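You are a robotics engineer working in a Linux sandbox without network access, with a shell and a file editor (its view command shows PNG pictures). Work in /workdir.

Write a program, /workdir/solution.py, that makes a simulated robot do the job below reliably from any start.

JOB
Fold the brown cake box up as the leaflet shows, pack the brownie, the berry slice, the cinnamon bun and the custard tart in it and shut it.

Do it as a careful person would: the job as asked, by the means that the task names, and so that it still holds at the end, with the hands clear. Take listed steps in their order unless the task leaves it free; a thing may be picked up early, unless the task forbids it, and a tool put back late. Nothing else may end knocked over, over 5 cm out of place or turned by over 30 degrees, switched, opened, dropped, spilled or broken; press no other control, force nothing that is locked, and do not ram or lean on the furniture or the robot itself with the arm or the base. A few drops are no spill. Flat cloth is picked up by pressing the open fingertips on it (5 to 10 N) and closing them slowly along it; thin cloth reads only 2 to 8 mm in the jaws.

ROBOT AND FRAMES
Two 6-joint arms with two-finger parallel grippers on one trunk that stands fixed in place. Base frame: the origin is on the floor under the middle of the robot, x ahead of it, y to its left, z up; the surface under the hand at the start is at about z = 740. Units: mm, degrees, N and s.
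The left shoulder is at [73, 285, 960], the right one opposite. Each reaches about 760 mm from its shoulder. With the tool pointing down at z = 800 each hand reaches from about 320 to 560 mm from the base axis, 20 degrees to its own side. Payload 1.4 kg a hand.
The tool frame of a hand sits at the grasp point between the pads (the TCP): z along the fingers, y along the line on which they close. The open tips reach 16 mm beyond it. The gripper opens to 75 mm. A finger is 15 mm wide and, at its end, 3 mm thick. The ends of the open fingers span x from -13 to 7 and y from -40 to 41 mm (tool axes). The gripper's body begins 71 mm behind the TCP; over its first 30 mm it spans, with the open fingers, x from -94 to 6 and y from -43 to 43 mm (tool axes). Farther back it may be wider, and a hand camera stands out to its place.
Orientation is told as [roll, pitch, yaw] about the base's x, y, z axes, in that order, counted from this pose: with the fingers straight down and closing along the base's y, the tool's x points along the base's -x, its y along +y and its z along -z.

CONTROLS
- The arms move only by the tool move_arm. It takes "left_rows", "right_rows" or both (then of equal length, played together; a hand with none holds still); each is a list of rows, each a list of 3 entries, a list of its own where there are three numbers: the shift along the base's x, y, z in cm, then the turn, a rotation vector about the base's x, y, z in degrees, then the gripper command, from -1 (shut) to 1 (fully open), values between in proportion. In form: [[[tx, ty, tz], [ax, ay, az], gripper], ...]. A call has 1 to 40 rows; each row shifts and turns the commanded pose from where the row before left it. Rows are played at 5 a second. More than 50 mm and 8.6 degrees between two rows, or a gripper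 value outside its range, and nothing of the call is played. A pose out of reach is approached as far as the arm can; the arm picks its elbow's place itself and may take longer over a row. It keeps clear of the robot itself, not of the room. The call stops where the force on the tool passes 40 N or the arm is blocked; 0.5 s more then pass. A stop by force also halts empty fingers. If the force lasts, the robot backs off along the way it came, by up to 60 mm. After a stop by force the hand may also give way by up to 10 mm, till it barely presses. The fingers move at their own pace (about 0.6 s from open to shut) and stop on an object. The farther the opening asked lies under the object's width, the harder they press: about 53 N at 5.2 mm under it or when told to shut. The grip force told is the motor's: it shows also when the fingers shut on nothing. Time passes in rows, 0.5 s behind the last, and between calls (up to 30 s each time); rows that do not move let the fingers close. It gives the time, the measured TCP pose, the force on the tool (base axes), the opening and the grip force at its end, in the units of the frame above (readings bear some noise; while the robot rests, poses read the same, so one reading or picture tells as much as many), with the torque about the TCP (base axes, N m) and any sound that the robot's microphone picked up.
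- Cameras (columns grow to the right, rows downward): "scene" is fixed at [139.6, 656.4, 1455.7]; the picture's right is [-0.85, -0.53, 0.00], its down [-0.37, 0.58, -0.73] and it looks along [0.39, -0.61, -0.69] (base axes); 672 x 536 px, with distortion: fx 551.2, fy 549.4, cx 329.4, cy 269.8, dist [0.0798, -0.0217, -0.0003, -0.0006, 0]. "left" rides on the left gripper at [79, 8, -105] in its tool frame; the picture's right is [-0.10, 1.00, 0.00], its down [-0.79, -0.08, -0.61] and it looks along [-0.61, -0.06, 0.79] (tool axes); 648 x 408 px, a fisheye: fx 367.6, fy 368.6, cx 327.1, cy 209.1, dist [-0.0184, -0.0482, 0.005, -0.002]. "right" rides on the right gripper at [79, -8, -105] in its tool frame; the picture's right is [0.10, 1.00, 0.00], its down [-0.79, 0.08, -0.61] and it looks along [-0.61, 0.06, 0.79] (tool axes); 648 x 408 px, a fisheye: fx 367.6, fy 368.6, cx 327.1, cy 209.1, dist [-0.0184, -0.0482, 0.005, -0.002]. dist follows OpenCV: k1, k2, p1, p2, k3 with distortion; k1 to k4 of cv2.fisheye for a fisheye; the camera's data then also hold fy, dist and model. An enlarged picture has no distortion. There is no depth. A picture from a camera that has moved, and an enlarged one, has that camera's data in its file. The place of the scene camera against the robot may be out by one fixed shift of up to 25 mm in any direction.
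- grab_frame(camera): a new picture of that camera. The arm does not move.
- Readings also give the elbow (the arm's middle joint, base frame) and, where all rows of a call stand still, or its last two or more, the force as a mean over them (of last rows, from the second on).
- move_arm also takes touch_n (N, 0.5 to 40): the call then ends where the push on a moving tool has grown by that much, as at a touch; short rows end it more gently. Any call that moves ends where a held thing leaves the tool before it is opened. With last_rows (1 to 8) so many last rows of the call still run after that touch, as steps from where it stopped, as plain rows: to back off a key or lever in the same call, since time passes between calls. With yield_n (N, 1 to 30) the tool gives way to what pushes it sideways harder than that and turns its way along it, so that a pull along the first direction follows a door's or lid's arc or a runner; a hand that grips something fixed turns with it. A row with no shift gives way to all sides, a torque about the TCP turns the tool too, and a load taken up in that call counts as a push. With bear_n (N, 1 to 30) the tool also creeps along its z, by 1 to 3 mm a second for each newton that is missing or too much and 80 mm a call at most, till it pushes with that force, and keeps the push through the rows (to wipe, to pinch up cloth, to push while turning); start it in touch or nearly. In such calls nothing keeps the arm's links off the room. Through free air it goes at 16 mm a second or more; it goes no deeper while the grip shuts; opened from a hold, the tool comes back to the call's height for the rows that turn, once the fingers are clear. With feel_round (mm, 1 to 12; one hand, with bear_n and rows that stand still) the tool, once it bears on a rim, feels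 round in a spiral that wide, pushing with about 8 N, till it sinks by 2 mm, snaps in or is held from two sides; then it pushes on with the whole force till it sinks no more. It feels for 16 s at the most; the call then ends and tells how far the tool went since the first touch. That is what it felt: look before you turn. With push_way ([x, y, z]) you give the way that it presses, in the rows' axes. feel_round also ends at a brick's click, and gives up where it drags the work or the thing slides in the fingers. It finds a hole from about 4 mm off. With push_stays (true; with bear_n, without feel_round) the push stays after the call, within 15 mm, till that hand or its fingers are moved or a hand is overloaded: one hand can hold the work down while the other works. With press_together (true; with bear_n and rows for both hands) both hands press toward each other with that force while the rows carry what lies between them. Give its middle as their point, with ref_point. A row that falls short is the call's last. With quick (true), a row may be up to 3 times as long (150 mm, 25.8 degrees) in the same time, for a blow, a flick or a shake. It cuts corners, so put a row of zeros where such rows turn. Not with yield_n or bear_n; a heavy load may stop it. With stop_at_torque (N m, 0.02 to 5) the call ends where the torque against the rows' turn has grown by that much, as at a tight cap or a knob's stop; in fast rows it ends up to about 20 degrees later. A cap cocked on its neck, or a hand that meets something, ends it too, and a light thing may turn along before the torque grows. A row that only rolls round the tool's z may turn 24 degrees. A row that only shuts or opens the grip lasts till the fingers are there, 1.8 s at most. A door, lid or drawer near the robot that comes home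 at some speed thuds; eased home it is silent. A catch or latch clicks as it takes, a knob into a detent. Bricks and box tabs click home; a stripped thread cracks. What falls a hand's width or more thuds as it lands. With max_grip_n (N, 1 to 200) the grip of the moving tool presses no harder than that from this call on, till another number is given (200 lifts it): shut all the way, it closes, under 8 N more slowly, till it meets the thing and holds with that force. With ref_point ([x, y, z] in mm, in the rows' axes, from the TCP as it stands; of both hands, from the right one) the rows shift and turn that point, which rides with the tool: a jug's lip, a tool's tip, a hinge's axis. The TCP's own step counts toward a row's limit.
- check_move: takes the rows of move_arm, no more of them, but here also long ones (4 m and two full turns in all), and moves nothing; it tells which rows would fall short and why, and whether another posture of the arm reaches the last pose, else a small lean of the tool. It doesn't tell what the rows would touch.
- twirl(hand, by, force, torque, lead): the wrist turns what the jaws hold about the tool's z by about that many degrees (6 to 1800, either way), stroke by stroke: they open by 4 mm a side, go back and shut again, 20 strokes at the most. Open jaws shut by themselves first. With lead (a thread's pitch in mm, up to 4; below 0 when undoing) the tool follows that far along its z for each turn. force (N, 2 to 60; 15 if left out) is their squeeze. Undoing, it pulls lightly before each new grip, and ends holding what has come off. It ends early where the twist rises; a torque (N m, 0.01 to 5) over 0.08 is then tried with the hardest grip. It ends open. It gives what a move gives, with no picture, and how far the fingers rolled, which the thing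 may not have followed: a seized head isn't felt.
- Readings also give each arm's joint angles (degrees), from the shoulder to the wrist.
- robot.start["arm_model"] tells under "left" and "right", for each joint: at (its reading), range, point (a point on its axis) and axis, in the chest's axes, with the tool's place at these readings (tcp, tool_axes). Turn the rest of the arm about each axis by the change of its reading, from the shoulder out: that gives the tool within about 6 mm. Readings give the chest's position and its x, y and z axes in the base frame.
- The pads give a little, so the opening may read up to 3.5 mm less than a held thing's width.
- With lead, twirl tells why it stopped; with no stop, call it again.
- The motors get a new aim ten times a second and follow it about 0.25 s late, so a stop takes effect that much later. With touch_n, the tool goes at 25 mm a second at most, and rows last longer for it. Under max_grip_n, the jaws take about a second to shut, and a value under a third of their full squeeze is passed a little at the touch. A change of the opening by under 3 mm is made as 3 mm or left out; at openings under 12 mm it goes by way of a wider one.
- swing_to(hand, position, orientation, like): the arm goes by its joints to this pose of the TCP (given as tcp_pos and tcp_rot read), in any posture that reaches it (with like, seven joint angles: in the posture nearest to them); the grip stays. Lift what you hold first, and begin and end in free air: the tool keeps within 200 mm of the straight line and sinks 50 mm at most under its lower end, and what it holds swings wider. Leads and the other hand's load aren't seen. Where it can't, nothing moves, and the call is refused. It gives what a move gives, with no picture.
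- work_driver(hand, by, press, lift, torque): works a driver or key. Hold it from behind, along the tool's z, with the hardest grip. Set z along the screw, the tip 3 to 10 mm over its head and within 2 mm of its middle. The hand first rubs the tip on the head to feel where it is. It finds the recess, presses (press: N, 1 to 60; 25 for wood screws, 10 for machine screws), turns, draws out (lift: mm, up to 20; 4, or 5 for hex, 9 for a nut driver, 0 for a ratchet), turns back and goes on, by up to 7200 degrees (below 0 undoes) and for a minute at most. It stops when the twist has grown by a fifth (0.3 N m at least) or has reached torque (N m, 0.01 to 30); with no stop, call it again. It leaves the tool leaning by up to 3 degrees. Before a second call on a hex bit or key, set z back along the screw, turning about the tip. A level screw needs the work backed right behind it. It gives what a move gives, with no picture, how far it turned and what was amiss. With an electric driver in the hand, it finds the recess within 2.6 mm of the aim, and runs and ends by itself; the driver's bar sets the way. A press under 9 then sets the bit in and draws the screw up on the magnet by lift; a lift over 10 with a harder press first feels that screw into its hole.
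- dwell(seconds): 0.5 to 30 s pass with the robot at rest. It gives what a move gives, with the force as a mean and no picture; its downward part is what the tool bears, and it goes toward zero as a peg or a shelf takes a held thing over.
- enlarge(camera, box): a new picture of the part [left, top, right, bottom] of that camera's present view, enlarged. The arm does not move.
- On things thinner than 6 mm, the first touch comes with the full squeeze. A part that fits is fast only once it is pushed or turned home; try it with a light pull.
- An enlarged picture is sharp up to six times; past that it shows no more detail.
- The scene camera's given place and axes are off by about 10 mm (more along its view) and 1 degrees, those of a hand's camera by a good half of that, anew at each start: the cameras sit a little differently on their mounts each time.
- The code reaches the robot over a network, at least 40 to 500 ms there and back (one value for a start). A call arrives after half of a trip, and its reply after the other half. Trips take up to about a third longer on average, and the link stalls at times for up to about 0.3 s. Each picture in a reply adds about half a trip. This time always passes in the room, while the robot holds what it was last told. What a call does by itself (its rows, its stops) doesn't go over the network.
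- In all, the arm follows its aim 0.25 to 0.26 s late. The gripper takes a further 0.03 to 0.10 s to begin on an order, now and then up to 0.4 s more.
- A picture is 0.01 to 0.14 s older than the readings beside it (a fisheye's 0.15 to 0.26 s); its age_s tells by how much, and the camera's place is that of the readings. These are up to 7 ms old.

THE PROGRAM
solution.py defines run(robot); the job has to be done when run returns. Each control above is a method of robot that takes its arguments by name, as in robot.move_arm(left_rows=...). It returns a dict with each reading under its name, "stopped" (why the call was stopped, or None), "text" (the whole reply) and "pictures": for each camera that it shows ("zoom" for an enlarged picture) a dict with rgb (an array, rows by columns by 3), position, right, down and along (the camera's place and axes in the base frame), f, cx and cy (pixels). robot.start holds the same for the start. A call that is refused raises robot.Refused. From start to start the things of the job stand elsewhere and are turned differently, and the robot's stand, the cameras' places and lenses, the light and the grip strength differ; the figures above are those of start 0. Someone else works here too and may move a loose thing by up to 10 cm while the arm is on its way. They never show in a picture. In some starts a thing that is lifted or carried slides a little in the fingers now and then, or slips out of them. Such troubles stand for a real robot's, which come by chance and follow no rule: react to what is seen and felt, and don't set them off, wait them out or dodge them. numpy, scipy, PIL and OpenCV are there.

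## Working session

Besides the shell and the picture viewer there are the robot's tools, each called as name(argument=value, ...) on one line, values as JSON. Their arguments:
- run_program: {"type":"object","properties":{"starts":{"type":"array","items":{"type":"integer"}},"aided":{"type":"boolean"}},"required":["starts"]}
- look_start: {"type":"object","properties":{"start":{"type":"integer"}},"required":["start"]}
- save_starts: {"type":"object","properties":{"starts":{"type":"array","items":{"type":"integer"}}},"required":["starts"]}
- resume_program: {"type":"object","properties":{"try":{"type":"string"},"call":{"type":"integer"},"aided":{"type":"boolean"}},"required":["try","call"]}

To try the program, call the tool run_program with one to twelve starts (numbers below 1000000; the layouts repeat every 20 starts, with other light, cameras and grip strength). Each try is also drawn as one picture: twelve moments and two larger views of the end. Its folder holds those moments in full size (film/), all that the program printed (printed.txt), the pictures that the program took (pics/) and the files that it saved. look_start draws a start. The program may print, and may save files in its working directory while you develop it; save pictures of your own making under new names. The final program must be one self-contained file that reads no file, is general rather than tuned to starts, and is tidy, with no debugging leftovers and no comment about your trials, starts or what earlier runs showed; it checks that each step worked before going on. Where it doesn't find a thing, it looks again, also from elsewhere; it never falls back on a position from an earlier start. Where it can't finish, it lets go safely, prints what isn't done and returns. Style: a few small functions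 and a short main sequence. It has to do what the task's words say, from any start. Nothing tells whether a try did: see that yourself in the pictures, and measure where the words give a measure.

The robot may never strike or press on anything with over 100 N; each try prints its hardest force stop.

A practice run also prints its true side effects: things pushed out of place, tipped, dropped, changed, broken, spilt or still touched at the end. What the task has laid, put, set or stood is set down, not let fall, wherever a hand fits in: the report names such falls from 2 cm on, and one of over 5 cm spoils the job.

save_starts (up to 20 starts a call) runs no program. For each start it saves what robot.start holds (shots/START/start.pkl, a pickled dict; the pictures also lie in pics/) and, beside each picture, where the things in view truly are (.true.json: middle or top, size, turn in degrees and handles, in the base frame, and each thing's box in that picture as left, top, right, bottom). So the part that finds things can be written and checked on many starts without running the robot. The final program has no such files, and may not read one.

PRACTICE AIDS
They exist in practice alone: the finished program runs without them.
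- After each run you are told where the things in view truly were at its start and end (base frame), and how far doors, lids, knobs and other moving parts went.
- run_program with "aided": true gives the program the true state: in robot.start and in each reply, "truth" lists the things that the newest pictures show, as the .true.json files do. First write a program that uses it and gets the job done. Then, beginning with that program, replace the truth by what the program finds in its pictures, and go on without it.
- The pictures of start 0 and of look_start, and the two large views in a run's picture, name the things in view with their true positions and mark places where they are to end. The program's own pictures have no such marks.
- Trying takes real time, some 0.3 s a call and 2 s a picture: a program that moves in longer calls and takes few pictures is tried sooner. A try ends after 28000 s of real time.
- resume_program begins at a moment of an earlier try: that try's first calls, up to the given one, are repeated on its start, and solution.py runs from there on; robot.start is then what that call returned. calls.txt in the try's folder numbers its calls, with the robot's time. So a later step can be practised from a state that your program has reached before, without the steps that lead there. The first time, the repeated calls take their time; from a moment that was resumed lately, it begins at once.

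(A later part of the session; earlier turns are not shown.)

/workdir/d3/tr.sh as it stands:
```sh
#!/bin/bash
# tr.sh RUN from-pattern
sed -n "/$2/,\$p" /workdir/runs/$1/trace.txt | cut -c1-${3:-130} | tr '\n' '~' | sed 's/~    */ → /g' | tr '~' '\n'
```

run_program(starts=[329,330,331,332,333,334,335,336], aided=true)

```text
start 329: the program ran to its end; ended at 692 s after 344 calls; force stops 0; side effects: none; picture: runs/102_start329/film.png
truly, at the start (base frame, mm): brown cake box middle [364.0, 199.0, 741.0], turned 18.0 degrees; brownie middle [397.0, -235.0, 759.0], turned -59.0 degrees; brown cake box inside top [363.0, 201.0, 743.0], turned 18.0 degrees; berry slice middle [439.0, -313.0, 759.0], turned -65.0 degrees; cinnamon bun middle [314.0, -279.0, 761.0], turned -42.0 degrees; custard tart middle [356.0, -356.0, 759.0], turned -62.0 degrees; brown cake box left front ear middle [294.0, 53.0, 741.0], turned to -0.0 degrees (shut 90.0, open 0.0); serving slate middle [377.0, -296.0, 744.0], turned -62.0 degrees; brown cake box left side middle [257.0, 164.0, 741.0], turned to 0.0 degrees (shut 90.0, open 0.0); brown cake box front wall middle [400.0, 88.0, 741.0], turned to -0.0 degrees (shut 90.0, open 0.0); brown cake box wall top middle [409.0, 61.0, 741.0], turned to -0.0 degrees (shut 90.0, open 0.0); brown cake box inner wall middle [418.0, 34.0, 741.0], turned to 0.0 degrees (shut 90.0, open 0.0); brown cake box left back ear middle [221.0, 275.0, 741.0], turned to 0.0 degrees (shut 90.0, open 0.0); brown cake box right front ear middle [507.0, 123.0, 741.0], turned to -0.0 degrees (shut 90.0, open 0.0); brown cake box back wall middle [327.0, 311.0, 741.0], turned to -0.0 degrees (shut 90.0, open 0.0); brown cake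 box right side middle [470.0, 234.0, 741.0], turned to 0.0 degrees (shut 90.0, open 0.0)
truly, at the end (base frame, mm): brown cake box middle [376.0, 167.0, 742.0], turned 5.0 degrees; brownie middle [397.0, -235.0, 759.0], turned -59.0 degrees; brown cake box inside top [376.0, 168.0, 743.0], turned 5.0 degrees; berry slice middle [439.0, -313.0, 759.0], turned -65.0 degrees; cinnamon bun middle [314.0, -279.0, 761.0], turned -42.0 degrees; custard tart middle [356.0, -356.0, 759.0], turned -62.0 degrees; brown cake box right back ear middle [427.0, 260.0, 768.0], turned to 89.5 degrees (shut 90.0, open 0.0); brown cake box left back ear middle [311.0, 250.0, 768.0], turned to 90.3 degrees (shut 90.0, open 0.0); brown cake box back wall middle [367.0, 284.0, 742.0], turned to -0.1 degrees (shut 90.0, open 0.0); brown cake box right side middle [463.0, 174.0, 767.0], turned to 88.7 degrees (shut 90.0, open 0.0); brown cake box left side middle [289.0, 159.0, 767.0], turned to 88.6 degrees (shut 90.0, open 0.0); brown cake box wall top middle [384.0, 79.0, 793.0], turned to 77.2 degrees (shut 90.0, open 0.0); brown cake box lid middle [357.0, 395.0, 741.0], turned to 0.1 degrees (shut 90.0, open 0.0); brown cake box inner wall middle [383.0, 82.0, 769.0], turned to 101.8 degrees (shut 90.0, open 0.0); brown cake box right lid wing middle [459.0, 407.0, 742.0], turned to 0.0 degrees (shut 90.0, open 0.0); brown cake box left lid wing middle [255.0, 390.0, 742.0], turned to 0.1 degrees (shut 90.0, open 0.0)
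truly, parts that move: brown cake box left front ear turns from 90 (shut) to 0 (open) degrees: -0 at the start, -0 to 165.1 on the way, 89.6 at the end; brown cake box left side turns from 90 (shut) to 0 (open) degrees: 0 at the start, 0 to 132.4 on the way, 88.6 at the end; brown cake box front wall turns from 90 (shut) to 0 (open) degrees: -0 at the start, -0 to 90.7 on the way, 89.6 at the end; brown cake box wall top turns from 90 (shut) to 0 (open) degrees: -0 at the start, -0 to 97 on the way, 77.2 at the end; brown cake box inner wall turns from 90 (shut) to 0 (open) degrees: 0 at the start, 0 to 109.5 on the way, 101.8 at the end; brown cake box left back ear turns from 90 (shut) to 0 (open) degrees: 0 at the start, 0 to 166.2 on the way, 90.3 at the end; brown cake box right front ear turns from 90 (shut) to 0 (open) degrees: -0 at the start, -23.7 to 163.4 on the way, 89.6 at the end; brown cake box back wall turns from 90 (shut) to 0 (open) degrees: -0 at the start, -1.3 to 0.4 on the way, -0.1 at the end
a 0s b 324s c 528s | 7 retries CRASH Trouble('could not fold the front wall') [('raise_front', 1500), ('until', 1114)] T[376 167 742 5.0 ]

start 330: the program ran to its end; ended at 1280 s after 643 calls; force stops 2, the hardest at 43 N; side effects: none; picture: runs/102_start330/film.png
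truly, at the start (base frame, mm): brown cake box middle [368.0, 164.0, 741.0], turned 2.0 degrees; brownie middle [612.0, -214.0, 759.0], turned -116.0 degrees; brown cake box inside top [368.0, 166.0, 743.0], turned 2.0 degrees; berry slice middle [570.0, -293.0, 759.0], turned -122.0 degrees; cinnamon bun middle [529.0, -170.0, 761.0], turned -99.0 degrees; custard tart middle [488.0, -248.0, 759.0], turned -119.0 degrees; brown cake box left front ear middle [260.0, 43.0, 741.0], turned to -0.0 degrees (shut 90.0, open 0.0); brown cake box front wall middle [372.0, 47.0, 741.0], turned to -0.0 degrees (shut 90.0, open 0.0); brown cake box left side middle [256.0, 160.0, 741.0], turned to 0.0 degrees (shut 90.0, open 0.0); brown cake box wall top middle [373.0, 18.0, 741.0], turned to -0.0 degrees (shut 90.0, open 0.0); brown cake box inner wall middle [374.0, -10.0, 741.0], turned to -0.0 degrees (shut 90.0, open 0.0); serving slate middle [550.0, -232.0, 744.0], turned -119.0 degrees; brown cake box right front ear middle [484.0, 51.0, 741.0], turned to -0.0 degrees (shut 90.0, open 0.0); brown cake box left back ear middle [252.0, 277.0, 741.0], turned to 0.0 degrees (shut 90.0, open 0.0); brown cake box right side middle [480.0, 168.0, 741.0], turned to 0.0 degrees (shut 90.0, open 0.0); brown cake box back wall middle [364.0, 282.0, 741.0], turned to -0.0 degrees (shut 90.0, open 0.0)
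truly, at the end (base frame, mm): brown cake box left back ear middle [376.0, 200.0, 767.0], turned to 89.5 degrees (shut 90.0, open 0.0); brown cake box back wall middle [430.0, 178.0, 767.0], turned to 87.7 degrees (shut 90.0, open 0.0); brown cake box left lid wing middle [318.0, 136.0, 769.0], turned to 92.7 degrees (shut 90.0, open 0.0); brown cake box lid middle [391.0, 102.0, 789.0], turned to 94.5 degrees (shut 90.0, open 0.0); brown cake box left side middle [311.0, 135.0, 767.0], turned to 89.6 degrees (shut 90.0, open 0.0); brown cake box right side middle [465.0, 56.0, 767.0], turned to 89.6 degrees (shut 90.0, open 0.0); brown cake box wall top middle [347.0, 16.0, 793.0], turned to 83.9 degrees (shut 90.0, open 0.0); brown cake box inner wall middle [349.0, 20.0, 768.0], turned to 95.2 degrees (shut 90.0, open 0.0); brown cake box front wall middle [346.0, 14.0, 767.0], turned to 89.5 degrees (shut 90.0, open 0.0); leaflet middle [765.0, 130.0, 873.0], turned -82.0 degrees
truly, parts that move: brown cake box left front ear turns from 90 (shut) to 0 (open) degrees: -0 at the start, -0 to 163.1 on the way, 89.6 at the end; brown cake box front wall turns from 90 (shut) to 0 (open) degrees: -0 at the start, -0 to 90.8 on the way, 89.5 at the end; brown cake box left side turns from 90 (shut) to 0 (open) degrees: 0 at the start, 0 to 134 on the way, 89.6 at the end; brown cake box wall top turns from 90 (shut) to 0 (open) degrees: -0 at the start, -0 to 97.7 on the way, 83.9 at the end; brown cake box inner wall turns from 90 (shut) to 0 (open) degrees: -0 at the start, -0 to 108.8 on the way, 95.2 at the end; brown cake box right front ear turns from 90 (shut) to 0 (open) degrees: -0 at the start, -24.7 to 163.1 on the way, 89.6 at the end; brown cake box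 left back ear turns from 90 (shut) to 0 (open) degrees: 0 at the start, 0 to 165.8 on the way, 89.5 at the end; brown cake box right side turns from 90 (shut) to 0 (open) degrees: 0 at the start, 0 to 149.1 on the way, 89.6 at the end
a 0s b 446s c 647s d 750s e 825s f 1003s g 1204s h 1280s | 2 retries

start 331: the program ran to its end; ended at 1286 s after 649 calls; force stops 2, the hardest at 40 N; side effects: none; picture: runs/102_start331/film.png
truly, at the start (base frame, mm): brown cake box middle [282.0, 141.0, 741.0], turned -10.0 degrees; brownie middle [297.0, -278.0, 759.0], turned 138.0 degrees; brown cake box inside top [282.0, 143.0, 743.0], turned -10.0 degrees; berry slice middle [234.0, -215.0, 759.0], turned 132.0 degrees; cinnamon bun middle [363.0, -211.0, 761.0], turned 155.0 degrees; custard tart middle [300.0, -150.0, 759.0], turned 135.0 degrees; serving slate middle [298.0, -213.0, 744.0], turned 135.0 degrees; brown cake box front wall middle [261.0, 25.0, 741.0], turned to -0.0 degrees (shut 90.0, open 0.0); brown cake box wall top middle [256.0, -3.0, 741.0], turned to -0.0 degrees (shut 90.0, open 0.0); brown cake box inner wall middle [251.0, -31.0, 741.0], turned to 0.0 degrees (shut 90.0, open 0.0); brown cake box left front ear middle [151.0, 45.0, 741.0], turned to -0.0 degrees (shut 90.0, open 0.0); brown cake box right front ear middle [372.0, 6.0, 741.0], turned to -0.0 degrees (shut 90.0, open 0.0); brown cake box left side middle [171.0, 161.0, 741.0], turned to 0.0 degrees (shut 90.0, open 0.0); brown cake box right side middle [392.0, 121.0, 741.0], turned to 0.0 degrees (shut 90.0, open 0.0); brown cake box back wall middle [302.0, 256.0, 741.0], turned to -0.0 degrees (shut 90.0, open 0.0); brown cake box left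 back ear middle [192.0, 275.0, 741.0], turned to 0.0 degrees (shut 90.0, open 0.0)
truly, at the end (base frame, mm): brown cake box left back ear middle [362.0, 242.0, 767.0], turned to 89.6 degrees (shut 90.0, open 0.0); brown cake box back wall middle [416.0, 220.0, 767.0], turned to 87.7 degrees (shut 90.0, open 0.0); brown cake box left lid wing middle [304.0, 176.0, 769.0], turned to 91.8 degrees (shut 90.0, open 0.0); brown cake box lid middle [379.0, 143.0, 789.0], turned to 94.5 degrees (shut 90.0, open 0.0); brown cake box left side middle [298.0, 174.0, 767.0], turned to 89.6 degrees (shut 90.0, open 0.0); brown cake box right side middle [454.0, 99.0, 767.0], turned to 89.6 degrees (shut 90.0, open 0.0); brown cake box wall top middle [337.0, 57.0, 793.0], turned to 83.9 degrees (shut 90.0, open 0.0); brown cake box inner wall middle [339.0, 61.0, 768.0], turned to 95.3 degrees (shut 90.0, open 0.0); brown cake box front wall middle [336.0, 54.0, 767.0], turned to 89.5 degrees (shut 90.0, open 0.0); leaflet middle [667.0, 151.0, 873.0], turned -79.0 degrees; serving slate middle [298.0, -213.0, 744.0], turned 135.0 degrees
truly, parts that move: brown cake box front wall turns from 90 (shut) to 0 (open) degrees: -0 at the start, -0 to 90.6 on the way, 89.5 at the end; brown cake box wall top turns from 90 (shut) to 0 (open) degrees: -0 at the start, -0 to 97.1 on the way, 83.9 at the end; brown cake box inner wall turns from 90 (shut) to 0 (open) degrees: 0 at the start, 0 to 109.4 on the way, 95.3 at the end; brown cake box left front ear turns from 90 (shut) to 0 (open) degrees: -0 at the start, -0 to 161.8 on the way, 89.6 at the end; brown cake box right front ear turns from 90 (shut) to 0 (open) degrees: -0 at the start, -24.4 to 162.4 on the way, 89.6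 at the end; brown cake box left side turns from 90 (shut) to 0 (open) degrees: 0 at the start, 0 to 131.3 on the way, 89.6 at the end; brown cake box right side turns from 90 (shut) to 0 (open) degrees: 0 at the start, 0 to 149.1 on the way, 89.6 at the end; brown cake box back wall turns from 90 (shut) to 0 (open) degrees: -0 at the start, -2.1 to 90.5 on the way, 87.7 at the end
a 0s b 485s c 699s d 800s e 872s f 1028s g 1206s h 1286s | 2 retries

start 332: the program ran to its end; ended at 1342 s after 646 calls; force stops 0; side effects: none; picture: runs/102_start332/film.png
truly, at the start (base frame, mm): brown cake box middle [398.0, 190.0, 741.0], turned -8.0 degrees; brownie middle [411.0, -222.0, 759.0], turned 86.0 degrees; brown cake box inside top [398.0, 192.0, 743.0], turned -8.0 degrees; berry slice middle [421.0, -134.0, 759.0], turned 80.0 degrees; cinnamon bun middle [505.0, -232.0, 761.0], turned 103.0 degrees; custard tart middle [513.0, -144.0, 759.0], turned 83.0 degrees; brown cake box left side middle [287.0, 207.0, 741.0], turned to 0.0 degrees (shut 90.0, open 0.0); brown cake box front wall middle [381.0, 74.0, 741.0], turned to -0.0 degrees (shut 90.0, open 0.0); brown cake box left front ear middle [270.0, 90.0, 741.0], turned to -0.0 degrees (shut 90.0, open 0.0); brown cake box wall top middle [377.0, 46.0, 741.0], turned to -0.0 degrees (shut 90.0, open 0.0); brown cake box back wall middle [415.0, 306.0, 741.0], turned to -0.0 degrees (shut 90.0, open 0.0); brown cake box right side middle [509.0, 174.0, 741.0], turned to 0.0 degrees (shut 90.0, open 0.0); brown cake box inner wall middle [373.0, 17.0, 741.0], turned to 0.0 degrees (shut 90.0, open 0.0); brown cake box left back ear middle [304.0, 322.0, 741.0], turned to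 0.0 degrees (shut 90.0, open 0.0); brown cake box right front ear middle [492.0, 58.0, 741.0], turned to -0.0 degrees (shut 90.0, open 0.0); brown cake box right back ear middle [526.0, 289.0, 741.0], turned to 0.0 degrees (shut 90.0, open 0.0)
truly, at the end (base frame, mm): brown cake box left back ear middle [367.0, 183.0, 767.0], turned to 89.5 degrees (shut 90.0, open 0.0); brown cake box back wall middle [421.0, 161.0, 767.0], turned to 87.7 degrees (shut 90.0, open 0.0); brown cake box left lid wing middle [310.0, 118.0, 769.0], turned to 96.6 degrees (shut 90.0, open 0.0); brown cake box lid middle [382.0, 84.0, 789.0], turned to 94.5 degrees (shut 90.0, open 0.0); brown cake box left side middle [302.0, 117.0, 767.0], turned to 89.6 degrees (shut 90.0, open 0.0); brown cake box right side middle [457.0, 39.0, 767.0], turned to 89.6 degrees (shut 90.0, open 0.0); brown cake box wall top middle [339.0, -1.0, 793.0], turned to 84.9 degrees (shut 90.0, open 0.0); brown cake box inner wall middle [341.0, 2.0, 768.0], turned to 94.2 degrees (shut 90.0, open 0.0); brown cake box front wall middle [338.0, -4.0, 767.0], turned to 89.5 degrees (shut 90.0, open 0.0); leaflet middle [776.0, 304.0, 873.0], turned -82.0 degrees
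truly, parts that move: brown cake box left side turns from 90 (shut) to 0 (open) degrees: 0 at the start, 0 to 133.3 on the way, 89.6 at the end; brown cake box front wall turns from 90 (shut) to 0 (open) degrees: -0 at the start, -0 to 90.6 on the way, 89.5 at the end; brown cake box left front ear turns from 90 (shut) to 0 (open) degrees: -0 at the start, -0 to 163.6 on the way, 89.6 at the end; brown cake box wall top turns from 90 (shut) to 0 (open) degrees: -0 at the start, -0 to 98.1 on the way, 84.9 at the end; brown cake box back wall turns from 90 (shut) to 0 (open) degrees: -0 at the start, -0.7 to 90.5 on the way, 87.7 at the end; brown cake box right side turns from 90 (shut) to 0 (open) degrees: 0 at the start, 0 to 148.7 on the way, 89.6 at the end; brown cake box inner wall turns from 90 (shut) to 0 (open) degrees: 0 at the start, 0 to 109 on the way, 94.2 at the end; brown cake box left back ear turns from 90 (shut) to 0 (open) degrees: 0 at the start, 0 to 163.5 on the way, 89.5 at the end
a 0s b 508s c 676s d 774s e 852s f 1055s g 1268s h 1342s | 0 retries

start 333: the program ran to its end; ended at 1295 s after 609 calls; force stops 0; side effects: none; picture: runs/102_start333/film.png
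truly, at the start (base frame, mm): brown cake box middle [431.0, 239.0, 741.0], turned 26.0 degrees; brownie middle [615.0, -184.0, 759.0], turned 179.0 degrees; brown cake box inside top [430.0, 240.0, 743.0], turned 26.0 degrees; berry slice middle [526.0, -178.0, 759.0], turned 173.0 degrees; cinnamon bun middle [621.0, -90.0, 761.0], turned -164.0 degrees; custard tart middle [533.0, -86.0, 759.0], turned 176.0 degrees; brown cake box left side middle [330.0, 189.0, 741.0], turned to 0.0 degrees (shut 90.0, open 0.0); brown cake box left front ear middle [382.0, 84.0, 741.0], turned to -0.0 degrees (shut 90.0, open 0.0); brown cake box front wall middle [482.0, 133.0, 741.0], turned to -0.0 degrees (shut 90.0, open 0.0); brown cake box left back ear middle [279.0, 294.0, 741.0], turned to 0.0 degrees (shut 90.0, open 0.0); brown cake box wall top middle [495.0, 107.0, 741.0], turned to -0.0 degrees (shut 90.0, open 0.0); brown cake box back wall middle [379.0, 344.0, 741.0], turned to -0.0 degrees (shut 90.0, open 0.0); brown cake box inner wall middle [508.0, 82.0, 741.0], turned to -0.0 degrees (shut 90.0, open 0.0); brown cake box right side middle [532.0, 288.0, 741.0], turned to 0.0 degrees (shut 90.0, open 0.0); brown cake box right front ear middle [583.0, 182.0, 741.0], turned to -0.0 degrees (shut 90.0, open 0.0); brown cake box right back ear middle [480.0, 393.0, 741.0], turned to 0.0 degrees (shut 90.0, open 0.0)
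truly, at the end (base frame, mm): brown cake box left back ear middle [355.0, 189.0, 767.0], turned to 89.5 degrees (shut 90.0, open 0.0); brown cake box back wall middle [409.0, 168.0, 767.0], turned to 87.7 degrees (shut 90.0, open 0.0); brown cake box left lid wing middle [300.0, 122.0, 769.0], turned to 96.0 degrees (shut 90.0, open 0.0); brown cake box left side middle [292.0, 120.0, 767.0], turned to 89.6 degrees (shut 90.0, open 0.0); brown cake box lid middle [373.0, 90.0, 789.0], turned to 94.5 degrees (shut 90.0, open 0.0); brown cake box wall top middle [333.0, 4.0, 793.0], turned to 83.4 degrees (shut 90.0, open 0.0); brown cake box inner wall middle [335.0, 7.0, 768.0], turned to 95.7 degrees (shut 90.0, open 0.0); brown cake box right side middle [449.0, 47.0, 767.0], turned to 89.6 degrees (shut 90.0, open 0.0); brown cake box front wall middle [332.0, 1.0, 767.0], turned to 89.5 degrees (shut 90.0, open 0.0)
truly, parts that move: brown cake box left side turns from 90 (shut) to 0 (open) degrees: 0 at the start, 0 to 129.8 on the way, 89.6 at the end; brown cake box left front ear turns from 90 (shut) to 0 (open) degrees: -0 at the start, -0 to 165.8 on the way, 89.6 at the end; brown cake box front wall turns from 90 (shut) to 0 (open) degrees: -0 at the start, -0 to 90.7 on the way, 89.5 at the end; brown cake box left back ear turns from 90 (shut) to 0 (open) degrees: 0 at the start, 0 to 162.6 on the way, 89.5 at the end; brown cake box wall top turns from 90 (shut) to 0 (open) degrees: -0 at the start, -0 to 98 on the way, 83.4 at the end; brown cake box back wall turns from 90 (shut) to 0 (open) degrees: -0 at the start, -1.6 to 90.5 on the way, 87.7 at the end; brown cake box inner wall turns from 90 (shut) to 0 (open) degrees: -0 at the start,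 -0 to 108.6 on the way, 95.7 at the end; brown cake box right side turns from 90 (shut) to 0 (open) degrees: 0 at the start, 0 to 149.2 on the way, 89.6 at the end
a 0s b 409s c 642s d 746s e 821s f 1037s g 1219s h 1295s | 0 retries

start 334: the program ran to its end; ended at 1356 s after 578 calls; force stops 0; side effects: none; picture: runs/102_start334/film.png
truly, at the start (base frame, mm): brown cake box middle [407.0, 114.0, 741.0], turned 32.0 degrees; brownie middle [586.0, -319.0, 759.0], turned 25.0 degrees; brown cake box inside top [406.0, 115.0, 743.0], turned 32.0 degrees; berry slice middle [667.0, -284.0, 759.0], turned 19.0 degrees; cinnamon bun middle [622.0, -405.0, 761.0], turned 42.0 degrees; custard tart middle [703.0, -370.0, 759.0], turned 22.0 degrees; brown cake box left side middle [312.0, 55.0, 741.0], turned to 0.0 degrees (shut 90.0, open 0.0); brown cake box left front ear middle [374.0, -45.0, 741.0], turned to -0.0 degrees (shut 90.0, open 0.0); brown cake box left back ear middle [250.0, 154.0, 741.0], turned to 0.0 degrees (shut 90.0, open 0.0); brown cake box front wall middle [469.0, 14.0, 741.0], turned to -0.0 degrees (shut 90.0, open 0.0); brown cake box back wall middle [345.0, 213.0, 741.0], turned to -0.0 degrees (shut 90.0, open 0.0); brown cake box wall top middle [484.0, -10.0, 741.0], turned to -0.0 degrees (shut 90.0, open 0.0); brown cake box inner wall middle [499.0, -35.0, 741.0], turned to -0.0 degrees (shut 90.0, open 0.0); brown cake box left lid wing middle [198.0, 258.0, 741.0], turned to 0.0 degrees (shut 90.0, open 0.0); brown cake box right side middle [502.0, 173.0, 741.0], turned to -0.0 degrees (shut 90.0, open 0.0); brown cake box lid middle [286.0, 309.0, 741.0], turned to -0.0 degrees (shut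 90.0, open 0.0)
truly, at the end (base frame, mm): brown cake box left back ear middle [349.0, 204.0, 767.0], turned to 89.5 degrees (shut 90.0, open 0.0); brown cake box left lid wing middle [295.0, 137.0, 769.0], turned to 96.5 degrees (shut 90.0, open 0.0); brown cake box left side middle [286.0, 136.0, 767.0], turned to 89.6 degrees (shut 90.0, open 0.0); brown cake box back wall middle [404.0, 184.0, 767.0], turned to 87.7 degrees (shut 90.0, open 0.0); brown cake box lid middle [368.0, 106.0, 789.0], turned to 94.5 degrees (shut 90.0, open 0.0); brown cake box wall top middle [328.0, 19.0, 793.0], turned to 87.0 degrees (shut 90.0, open 0.0); brown cake box inner wall middle [330.0, 22.0, 768.0], turned to 92.2 degrees (shut 90.0, open 0.0); brown cake box front wall middle [327.0, 16.0, 767.0], turned to 89.4 degrees (shut 90.0, open 0.0); brown cake box right side middle [444.0, 63.0, 767.0], turned to 89.6 degrees (shut 90.0, open 0.0)
truly, parts that move: brown cake box left side turns from 90 (shut) to 0 (open) degrees: 0 at the start, 0 to 134 on the way, 89.6 at the end; brown cake box left front ear turns from 90 (shut) to 0 (open) degrees: -0 at the start, -0 to 161.4 on the way, 89.6 at the end; brown cake box left back ear turns from 90 (shut) to 0 (open) degrees: 0 at the start, 0 to 164.7 on the way, 89.5 at the end; brown cake box front wall turns from 90 (shut) to 0 (open) degrees: -0 at the start, -0 to 90.6 on the way, 89.4 at the end; brown cake box back wall turns from 90 (shut) to 0 (open) degrees: -0 at the start, -1.7 to 90.5 on the way, 87.7 at the end; brown cake box wall top turns from 90 (shut) to 0 (open) degrees: -0 at the start, -0 to 98.2 on the way, 87 at the end; brown cake box inner wall turns from 90 (shut) to 0 (open) degrees: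 -0 at the start, -0 to 108.2 on the way, 92.2 at the end; brown cake box left lid wing turns from 90 (shut) to 0 (open) degrees: 0 at the start, 0 to 172 on the way, 96.5 at the end
a 0s b 415s c 606s d 722s e 805s f 1052s g 1264s h 1355s | 0 retries

start 335: the program ran to its end; ended at 1324 s after 569 calls; force stops 1, the hardest at 41 N; side effects: none; picture: runs/102_start335/film.png
truly, at the start (base frame, mm): brown cake box middle [407.0, 178.0, 741.0], turned 9.0 degrees; brownie middle [573.0, -217.0, 759.0], turned 178.0 degrees; brown cake box inside top [407.0, 180.0, 743.0], turned 9.0 degrees; berry slice middle [484.0, -211.0, 759.0], turned 172.0 degrees; cinnamon bun middle [579.0, -124.0, 761.0], turned -165.0 degrees; custard tart middle [491.0, -119.0, 759.0], turned 175.0 degrees; brown cake box left front ear middle [315.0, 45.0, 741.0], turned to -0.0 degrees (shut 90.0, open 0.0); brown cake box left side middle [297.0, 161.0, 741.0], turned to 0.0 degrees (shut 90.0, open 0.0); brown cake box front wall middle [425.0, 62.0, 741.0], turned to -0.0 degrees (shut 90.0, open 0.0); brown cake box wall top middle [430.0, 34.0, 741.0], turned to -0.0 degrees (shut 90.0, open 0.0); brown cake box inner wall middle [434.0, 6.0, 741.0], turned to 0.0 degrees (shut 90.0, open 0.0); brown cake box left back ear middle [279.0, 276.0, 741.0], turned to 0.0 degrees (shut 90.0, open 0.0); brown cake box back wall middle [389.0, 294.0, 741.0], turned to -0.0 degrees (shut 90.0, open 0.0); brown cake box right front ear middle [536.0, 80.0, 741.0], turned to -0.0 degrees (shut 90.0, open 0.0); brown cake box right side middle [518.0, 196.0, 741.0], turned to 0.0 degrees (shut 90.0, open 0.0); brown cake box right back ear middle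 [500.0, 311.0, 741.0], turned to 0.0 degrees (shut 90.0, open 0.0)
truly, at the end (base frame, mm): brown cake box left back ear middle [369.0, 184.0, 767.0], turned to 89.5 degrees (shut 90.0, open 0.0); brown cake box back wall middle [423.0, 162.0, 767.0], turned to 87.7 degrees (shut 90.0, open 0.0); brown cake box left lid wing middle [312.0, 119.0, 769.0], turned to 96.5 degrees (shut 90.0, open 0.0); brown cake box lid middle [384.0, 85.0, 789.0], turned to 94.5 degrees (shut 90.0, open 0.0); brown cake box left side middle [304.0, 118.0, 767.0], turned to 89.6 degrees (shut 90.0, open 0.0); brown cake box right side middle [459.0, 40.0, 767.0], turned to 89.6 degrees (shut 90.0, open 0.0); brown cake box wall top middle [341.0, 0.0, 793.0], turned to 81.0 degrees (shut 90.0, open 0.0); brown cake box inner wall middle [343.0, 3.0, 768.0], turned to 98.1 degrees (shut 90.0, open 0.0); brown cake box front wall middle [340.0, -3.0, 767.0], turned to 89.5 degrees (shut 90.0, open 0.0); leaflet middle [723.0, 209.0, 873.0], turned -96.0 degrees
truly, parts that move: brown cake box left front ear turns from 90 (shut) to 0 (open) degrees: -0 at the start, -0.7 to 163.3 on the way, 89.6 at the end; brown cake box left side turns from 90 (shut) to 0 (open) degrees: 0 at the start, 0 to 134.5 on the way, 89.6 at the end; brown cake box front wall turns from 90 (shut) to 0 (open) degrees: -0 at the start, -0 to 90.7 on the way, 89.5 at the end; brown cake box wall top turns from 90 (shut) to 0 (open) degrees: -0 at the start, -0 to 98.1 on the way, 81 at the end; brown cake box inner wall turns from 90 (shut) to 0 (open) degrees: 0 at the start, 0 to 108.9 on the way, 98.1 at the end; brown cake box left back ear turns from 90 (shut) to 0 (open) degrees: 0 at the start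, -0.7 to 165.4 on the way, 89.5 at the end; brown cake box back wall turns from 90 (shut) to 0 (open) degrees: -0 at the start, -0.4 to 90.5 on the way, 87.7 at the end; brown cake box right front ear turns from 90 (shut) to 0 (open) degrees: -0 at the start, -25.5 to 160.7 on the way, 89.6 at the end
a 0s b 385s c 595s d 712s e 796s f 1018s g 1242s h 1323s | 2 retries

start 336: the program ran to its end; ended at 1733 s after 1129 calls; force stops 0; side effects: none; picture: runs/102_start336/film.png
truly, at the start (base frame, mm): brown cake box middle [338.0, 130.0, 741.0], turned -20.0 degrees; brownie middle [301.0, -254.0, 759.0], turned 14.0 degrees; brown cake box inside top [339.0, 131.0, 743.0], turned -20.0 degrees; berry slice middle [388.0, -236.0, 759.0], turned 8.0 degrees; cinnamon bun middle [320.0, -346.0, 761.0], turned 31.0 degrees; custard tart middle [406.0, -327.0, 759.0], turned 11.0 degrees; serving slate middle [354.0, -290.0, 744.0], turned 11.0 degrees; brown cake box inner wall middle [280.0, -35.0, 741.0], turned to 0.0 degrees (shut 90.0, open 0.0); brown cake box wall top middle [289.0, -8.0, 741.0], turned to -0.0 degrees (shut 90.0, open 0.0); brown cake box front wall middle [299.0, 19.0, 741.0], turned to -0.0 degrees (shut 90.0, open 0.0); brown cake box left front ear middle [193.0, 57.0, 741.0], turned to -0.0 degrees (shut 90.0, open 0.0); brown cake box right front ear middle [404.0, -19.0, 741.0], turned to -0.0 degrees (shut 90.0, open 0.0); brown cake box left side middle [233.0, 168.0, 741.0], turned to 0.0 degrees (shut 90.0, open 0.0); brown cake box right side middle [444.0, 92.0, 741.0], turned to 0.0 degrees (shut 90.0, open 0.0); brown cake box back wall middle [378.0, 240.0, 741.0], turned to -0.0 degrees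 (shut 90.0, open 0.0); brown cake box left back ear middle [272.0, 277.0, 741.0], turned to 0.0 degrees (shut 90.0, open 0.0)
truly, at the end (base frame, mm): brown cake box left back ear middle [359.0, 194.0, 767.0], turned to 89.5 degrees (shut 90.0, open 0.0); brown cake box left lid wing middle [301.0, 129.0, 769.0], turned to 95.6 degrees (shut 90.0, open 0.0); brown cake box left side middle [293.0, 128.0, 767.0], turned to 89.6 degrees (shut 90.0, open 0.0); brown cake box back wall middle [412.0, 171.0, 767.0], turned to 87.7 degrees (shut 90.0, open 0.0); brown cake box lid middle [374.0, 95.0, 789.0], turned to 94.5 degrees (shut 90.0, open 0.0); brown cake box wall top middle [330.0, 10.0, 793.0], turned to 85.0 degrees (shut 90.0, open 0.0); brown cake box inner wall middle [332.0, 13.0, 768.0], turned to 94.1 degrees (shut 90.0, open 0.0); brown cake box front wall middle [329.0, 7.0, 767.0], turned to 89.5 degrees (shut 90.0, open 0.0); brown cake box right side middle [448.0, 49.0, 767.0], turned to 89.6 degrees (shut 90.0, open 0.0); serving slate middle [354.0, -290.0, 744.0], turned 11.0 degrees; leaflet middle [660.0, 147.0, 873.0], turned -102.0 degrees
truly, parts that move: brown cake box inner wall turns from 90 (shut) to 0 (open) degrees: 0 at the start, 0 to 109.9 on the way, 94.1 at the end; brown cake box wall top turns from 90 (shut) to 0 (open) degrees: -0 at the start, -0 to 97.8 on the way, 85 at the end; brown cake box front wall turns from 90 (shut) to 0 (open) degrees: -0 at the start, -0 to 90.7 on the way, 89.5 at the end; brown cake box left front ear turns from 90 (shut) to 0 (open) degrees: -0 at the start, -0.7 to 164.6 on the way, 89.6 at the end; brown cake box right front ear turns from 90 (shut) to 0 (open) degrees: -0 at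 the start, -24.1 to 163.3 on the way, 89.6 at the end; brown cake box left side turns from 90 (shut) to 0 (open) degrees: 0 at the start, 0 to 134.5 on the way, 89.6 at the end; brown cake box right side turns from 90 (shut) to 0 (open) degrees: 0 at the start, 0 to 149 on the way, 89.6 at the end; brown cake box back wall turns from 90 (shut) to 0 (open) degrees: -0 at the start, -1.9 to 90.5 on the way, 87.7 at the end
a 0s b 454s c 620s d 725s e 800s f 1007s g 1659s h 1733s | 0 retries
```

```bash
cd /workdir && d3/tr.sh 102_start329 "mark c" | head -120; cat d3/front.py
```

```text
== mark c call 257 528s T[406 191 742 -9.0 ear--=87 side-=69 ear-+=90 ear+-=85 ear++=90]
  place room 27 [370. 170.   5.]
  room 25 (0, -1, -35, 1) → front=16/16 
  room 27 (50, 25, 1) (15, -1, 15)
  68/6/5 90/6/5 91/24/12 91/56/12 91/80/11 91/95/16 90/97/47 90/97/61
  closed w9.0 90 76 104 89 89.7
  middle -2.5 tilt 0.2
Another try to fold the front wall: the right hand cannot reach [413.  90. 866.]. → front=90/90 rim=36/77 inner=10/102 side-=88/89 
  room 26 (50, 25, 1) (32, -1, 28)
  v316 left 49/104 B[385 171 739.1 6.1 front=90 rim=36 inner=10 side-=89 ear--=87 ear-+=90 side+=86 ear+-=86 ear++=88] T[376 167 7
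  v317 left 54/113 B[386 162 739.1 6.2 ] T[376 167 742 5.0 ]
Another try to fold the front wall: the left hand does not see the box. → rim=36/77 inner=10/102 
  v322 left 49/100 B[385 170 739.2 6.1 ] T[376 167 742 5.0 ]
  v323 left 54/109 B[386 160 739.2 6.2 ] T[376 167 742 5.0 ]
Another try to fold the front wall: the left hand does not see the box. → rim=36/77 inner=11/102 
  v328 left 48/104 B[386 169 739.3 6.1 ] T[376 167 742 5.0 ]
  v329 left 55/114 B[387 159 739.2 6.3 ] T[376 167 742 5.0 ]
Another try to fold the front wall: the left hand does not see the box. → rim=36/77 inner=11/102 
  v334 left 47/104 B[385 168 739.3 5.9 ] T[376 167 742 5.0 ]
  v335 left 55/117 B[386 156 739.3 6.2 ] T[376 167 742 5.0 ]
Another try to fold the front wall: the left hand does not see the box. → rim=36/77 inner=11/102 
  v340 left 48/103 B[385 168 739.3 6.4 ] T[376 167 742 5.0 ]
  v341 left 53/117 B[387 157 739.3 6.3 ] T[376 167 742 5.0 ]
Another try to fold the front wall: the left hand does not see the box. → rim=34/77 inner=13/102 
  room 23 (50, 25, 1) (0, -1, 15)
  v346 left 46/100 B[385 168 739.3 6.5 rim=33 inner=13] T[376 167 742 5.0 ]
  v347 left 51/113 B[387 156 739.4 6.3 ] T[376 167 742 5.0 ]
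Another try to fold the front wall: the left hand does not see the box. → rim=34/77 inner=13/102 
CRASH Trouble('could not fold the front wall') [('raise_front', 1500), ('until', 1114)] T[376 167 742 5.0 ]


# ---------------------------------------------------------------- the front wall

ROLL = [[(30, 135, 0, 0), (100, 110, 0, -20), (128, 70, 0, -32)],
        [(116, 20, 0, -35), (96, 10, 0, -35), (82, 30, 0, -42), (58, 60, 40, -50), (28, 80, 66, -48), (0, 86, 66, -45)],
        [(-18, 82, 66, -42), (-30, 68, 59, -32), (-36, 55, 49, -20), (-35, 41, 40, -8), (-28, 29, 31, 0), (-21, 21, 22, 0)],
        [(-28, 8, 30, 3), (-7, 8, 9, -4), (-25, 110, 45, 0)]]
ROLL_AGAIN = [(10, 92, 75, -50), (-20, 95, 75, -50), (-44, 95, 75, -50), (-41, 72, 56, -37), (-38, 55, 45, -22), *ROLL[2][3:]]
ROLL_PUSH = [(0, 0)] * 4 + [(-3, 0), (-4, 0), (-5, -2), (-5, -4), (-4, -5), (-2, -5), (0, -5), (0, -5)]
ROLLED = {'front': (70, 12), 'rim': (66, 10), 'inner': (84, 14)}  # held by its tabs, or sprung open
LOCKED = {'front': (90, 6), 'rim': (82, 2), 'inner': (98, 2), **{crease: (90, 2) for s in (-1, 1) for crease in (('side', s), ('ear', s, -1))}}


def roll_over_tracks(rig):
    return stances(rig, 'right', 'front', (15, 0, 32), (15, 28), ROLL)


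def hold_tracks(box, angles):
    """Holds the near side wall upright."""
    for lean, v, c in product((50, 35), (25, 0), (1, -1)):
        flared, upright = (box @ folded({('side', -1): a})['side', -1] @ tool_pose([-116, v, 1.5], rot(Z, -lean) @ X, c * Y) for a in (82, 91))
        yield (lean, v, c), [[(above(flared, 70), 66), (flared, 66)], [(upright, 0)]]


def front_plan(rig, box=None):
    return roomiest_pair(choices(rig, 'left', hold_tracks, family(('side', -1)), box), choices(rig, 'right', roll_over_tracks(rig), PANELS, box))


def sight(rig, hand, tracks, key):
    """Comes along the first part of a track, looking at each of its stops."""
    for i in range(1, len(approach(rig, hand, tracks, key)[0])):
        follow(rig, hand, [dict(tracks(rig.belief.box(), rig.belief.angles()))[key][0][i]], step=25)
        rig.look(hand, spans=(0,))


def close_wall(hand):
    """The fingers reach down on both sides of the front wall and close its two layers. Gives the x of their middle."""
    hand.go(hand.stop(1.5, 20, 30, 3, 1), hand.stop(1.5, 8, 30, 3, 1, (0, -2)), step=4, turn=3)
    for width, tilt in ((24, 0), (20, -2), (16, -4), (12, -4), (8, -3), (0, 0)):
        hand.go(hand.stop(1.5, 8, max(width, 9), tilt, 1, opening=width), step=3, turn=3)
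    for grip in (25, 12):
        hand.go(hand.stop(-3, hand.tip()[1] - 1, pad=0, force=(0, -grip / 2)), step=3, max_grip_n=grip, wait=3)
    print('  closed w%.1f' % hand.width(), *['%.0f' % tang(c) for c in ('front', 'rim', 'inner', ('side', 1))], tang(('side', -1)))  # DEBUG
    thickness, middle = hand.width(), hand.tip(0)[0]
    print('  middle %.1f tilt %.1f' % (middle, hand.tilt()))  # DEBUG
    hand.go(hand.stop(-3, 22, 45, pad=0), hand.stop(-3, 110, 70, pad=0), step=15, max_grip_n=200)
    if not 2 < thickness < 16:
        raise Trouble('the front wall did not close')
    return middle


def seat_tabs(rig, key, middle):
    """Feels for the front wall's rim and presses on it, here and there, till both tabs have clicked home."""
    for offset, x in ((key[0], middle - 2), (key[0] - 30, middle - 4), (key[0], middle + 1)):
        if rig.clicks < 2:
            hand = Stance(rig, 'right', rig.belief.box(), 'front', offset, *key[1:])
            hand.go(hand.stop(x, 90), hand.stop(x, 66), step=15, wait=2)
            rig.settle('right', hand.pose(x, 66))
            while hand.push()[1] > -4.5 and hand.tip()[1] > 38:
                hand.go((above(rig.command['right'], -2.5), 0))
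            tell(rig, 'right', 'rim')  # DEBUG
            for push in (12, 20, 26):
                if rig.clicks < 2 and hand.tip()[1] > 38:
                    hand.go(hand.stop(*hand.tip(), force=(0, -push)), step=4)
            hand.go(hand.stop(x, 100))


def roll_over(rig, hand, keys):
    """Lifts the front wall and rolls the inner wall over the ears."""
    if keys is not ROLL_AGAIN:
        rig.belief.expect_all({'front': (55, 18), 'rim': (35, 15), 'inner': (25, 12)})
    for key, push in zip(keys, ROLL_PUSH[-len(keys):]):
        hand.go(hand.stop(*key, force=push), step=10 if key[0] >= 0 else 8, turn=4)
        TRACE.append('%.0f/%.0f/%.0f' % (tang('front'), tang('rim'), tang('inner')))  # DEBUG
    print(' ', *TRACE[-8:])  # DEBUG
    if SPOIL and SPOIL.pop(): raise Trouble('spoilt on purpose')  # DEBUG


def lock_front(rig):
    """With the left hand holding the box, the right one rolls the front wall over, closes it and seats its tabs."""
    belief, (left, right) = rig.belief, needs_room(front_plan(rig))
    creased = belief.angles()['rim'] + belief.angles()['inner'] > 50
    belief.expect_all(ROLLED if creased else {})
    come, hold = approach(rig, 'left', hold_tracks, left)
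    follow(rig, 'left', come, step=20)
    pinch(rig, 'left')
    rig.busy.add('left')
    follow(rig, 'left', hold, -5 * Z, turn=4)
    press(rig, 'left', hold[0][0], -16 * Z)
    belief.expect(('side', -1), 90, 2)
    try:
        sight(rig, 'right', roll_over_tracks(rig), right)
        hand = Stance(rig, 'right', belief.box(), 'front', *right)
        roll_over(rig, hand, ROLL_AGAIN if creased else ROLL[1] + ROLL[2])
        middle = close_wall(hand)
        belief.expect_all(ROLLED)
        seat_tabs(rig, right, middle)
    finally:
        belief.expect_all(LOCKED if rig.clicks else {('side', -1): (82, 7)})
    withdraw(rig, 'left')


def fold_front(rig, attempt):
    """First tips the box over its front crease, so that the front wall stands off the table."""
    flat = rig.belief.angles()['front'] < 11
    rig.clicks *= rig.belief.angles()['front'] > 80
    if flat or front_plan(rig)[0] < 0 and attempt % 2:
        carry(rig, best_place(rig, (370, 170, 5), lambda box: front_plan(rig, box)[0]), min(44 + 4 * attempt, 52) * flat)
    else:
        lock_front(rig)


def raise_front(rig):
    until(rig, 'fold the front wall', lambda slack: rig.clicks > (slack < 6) and past(rig, 'front', 83)(), partial(fold_front, rig), 8)
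SPOIL = []  # DEBUG
```

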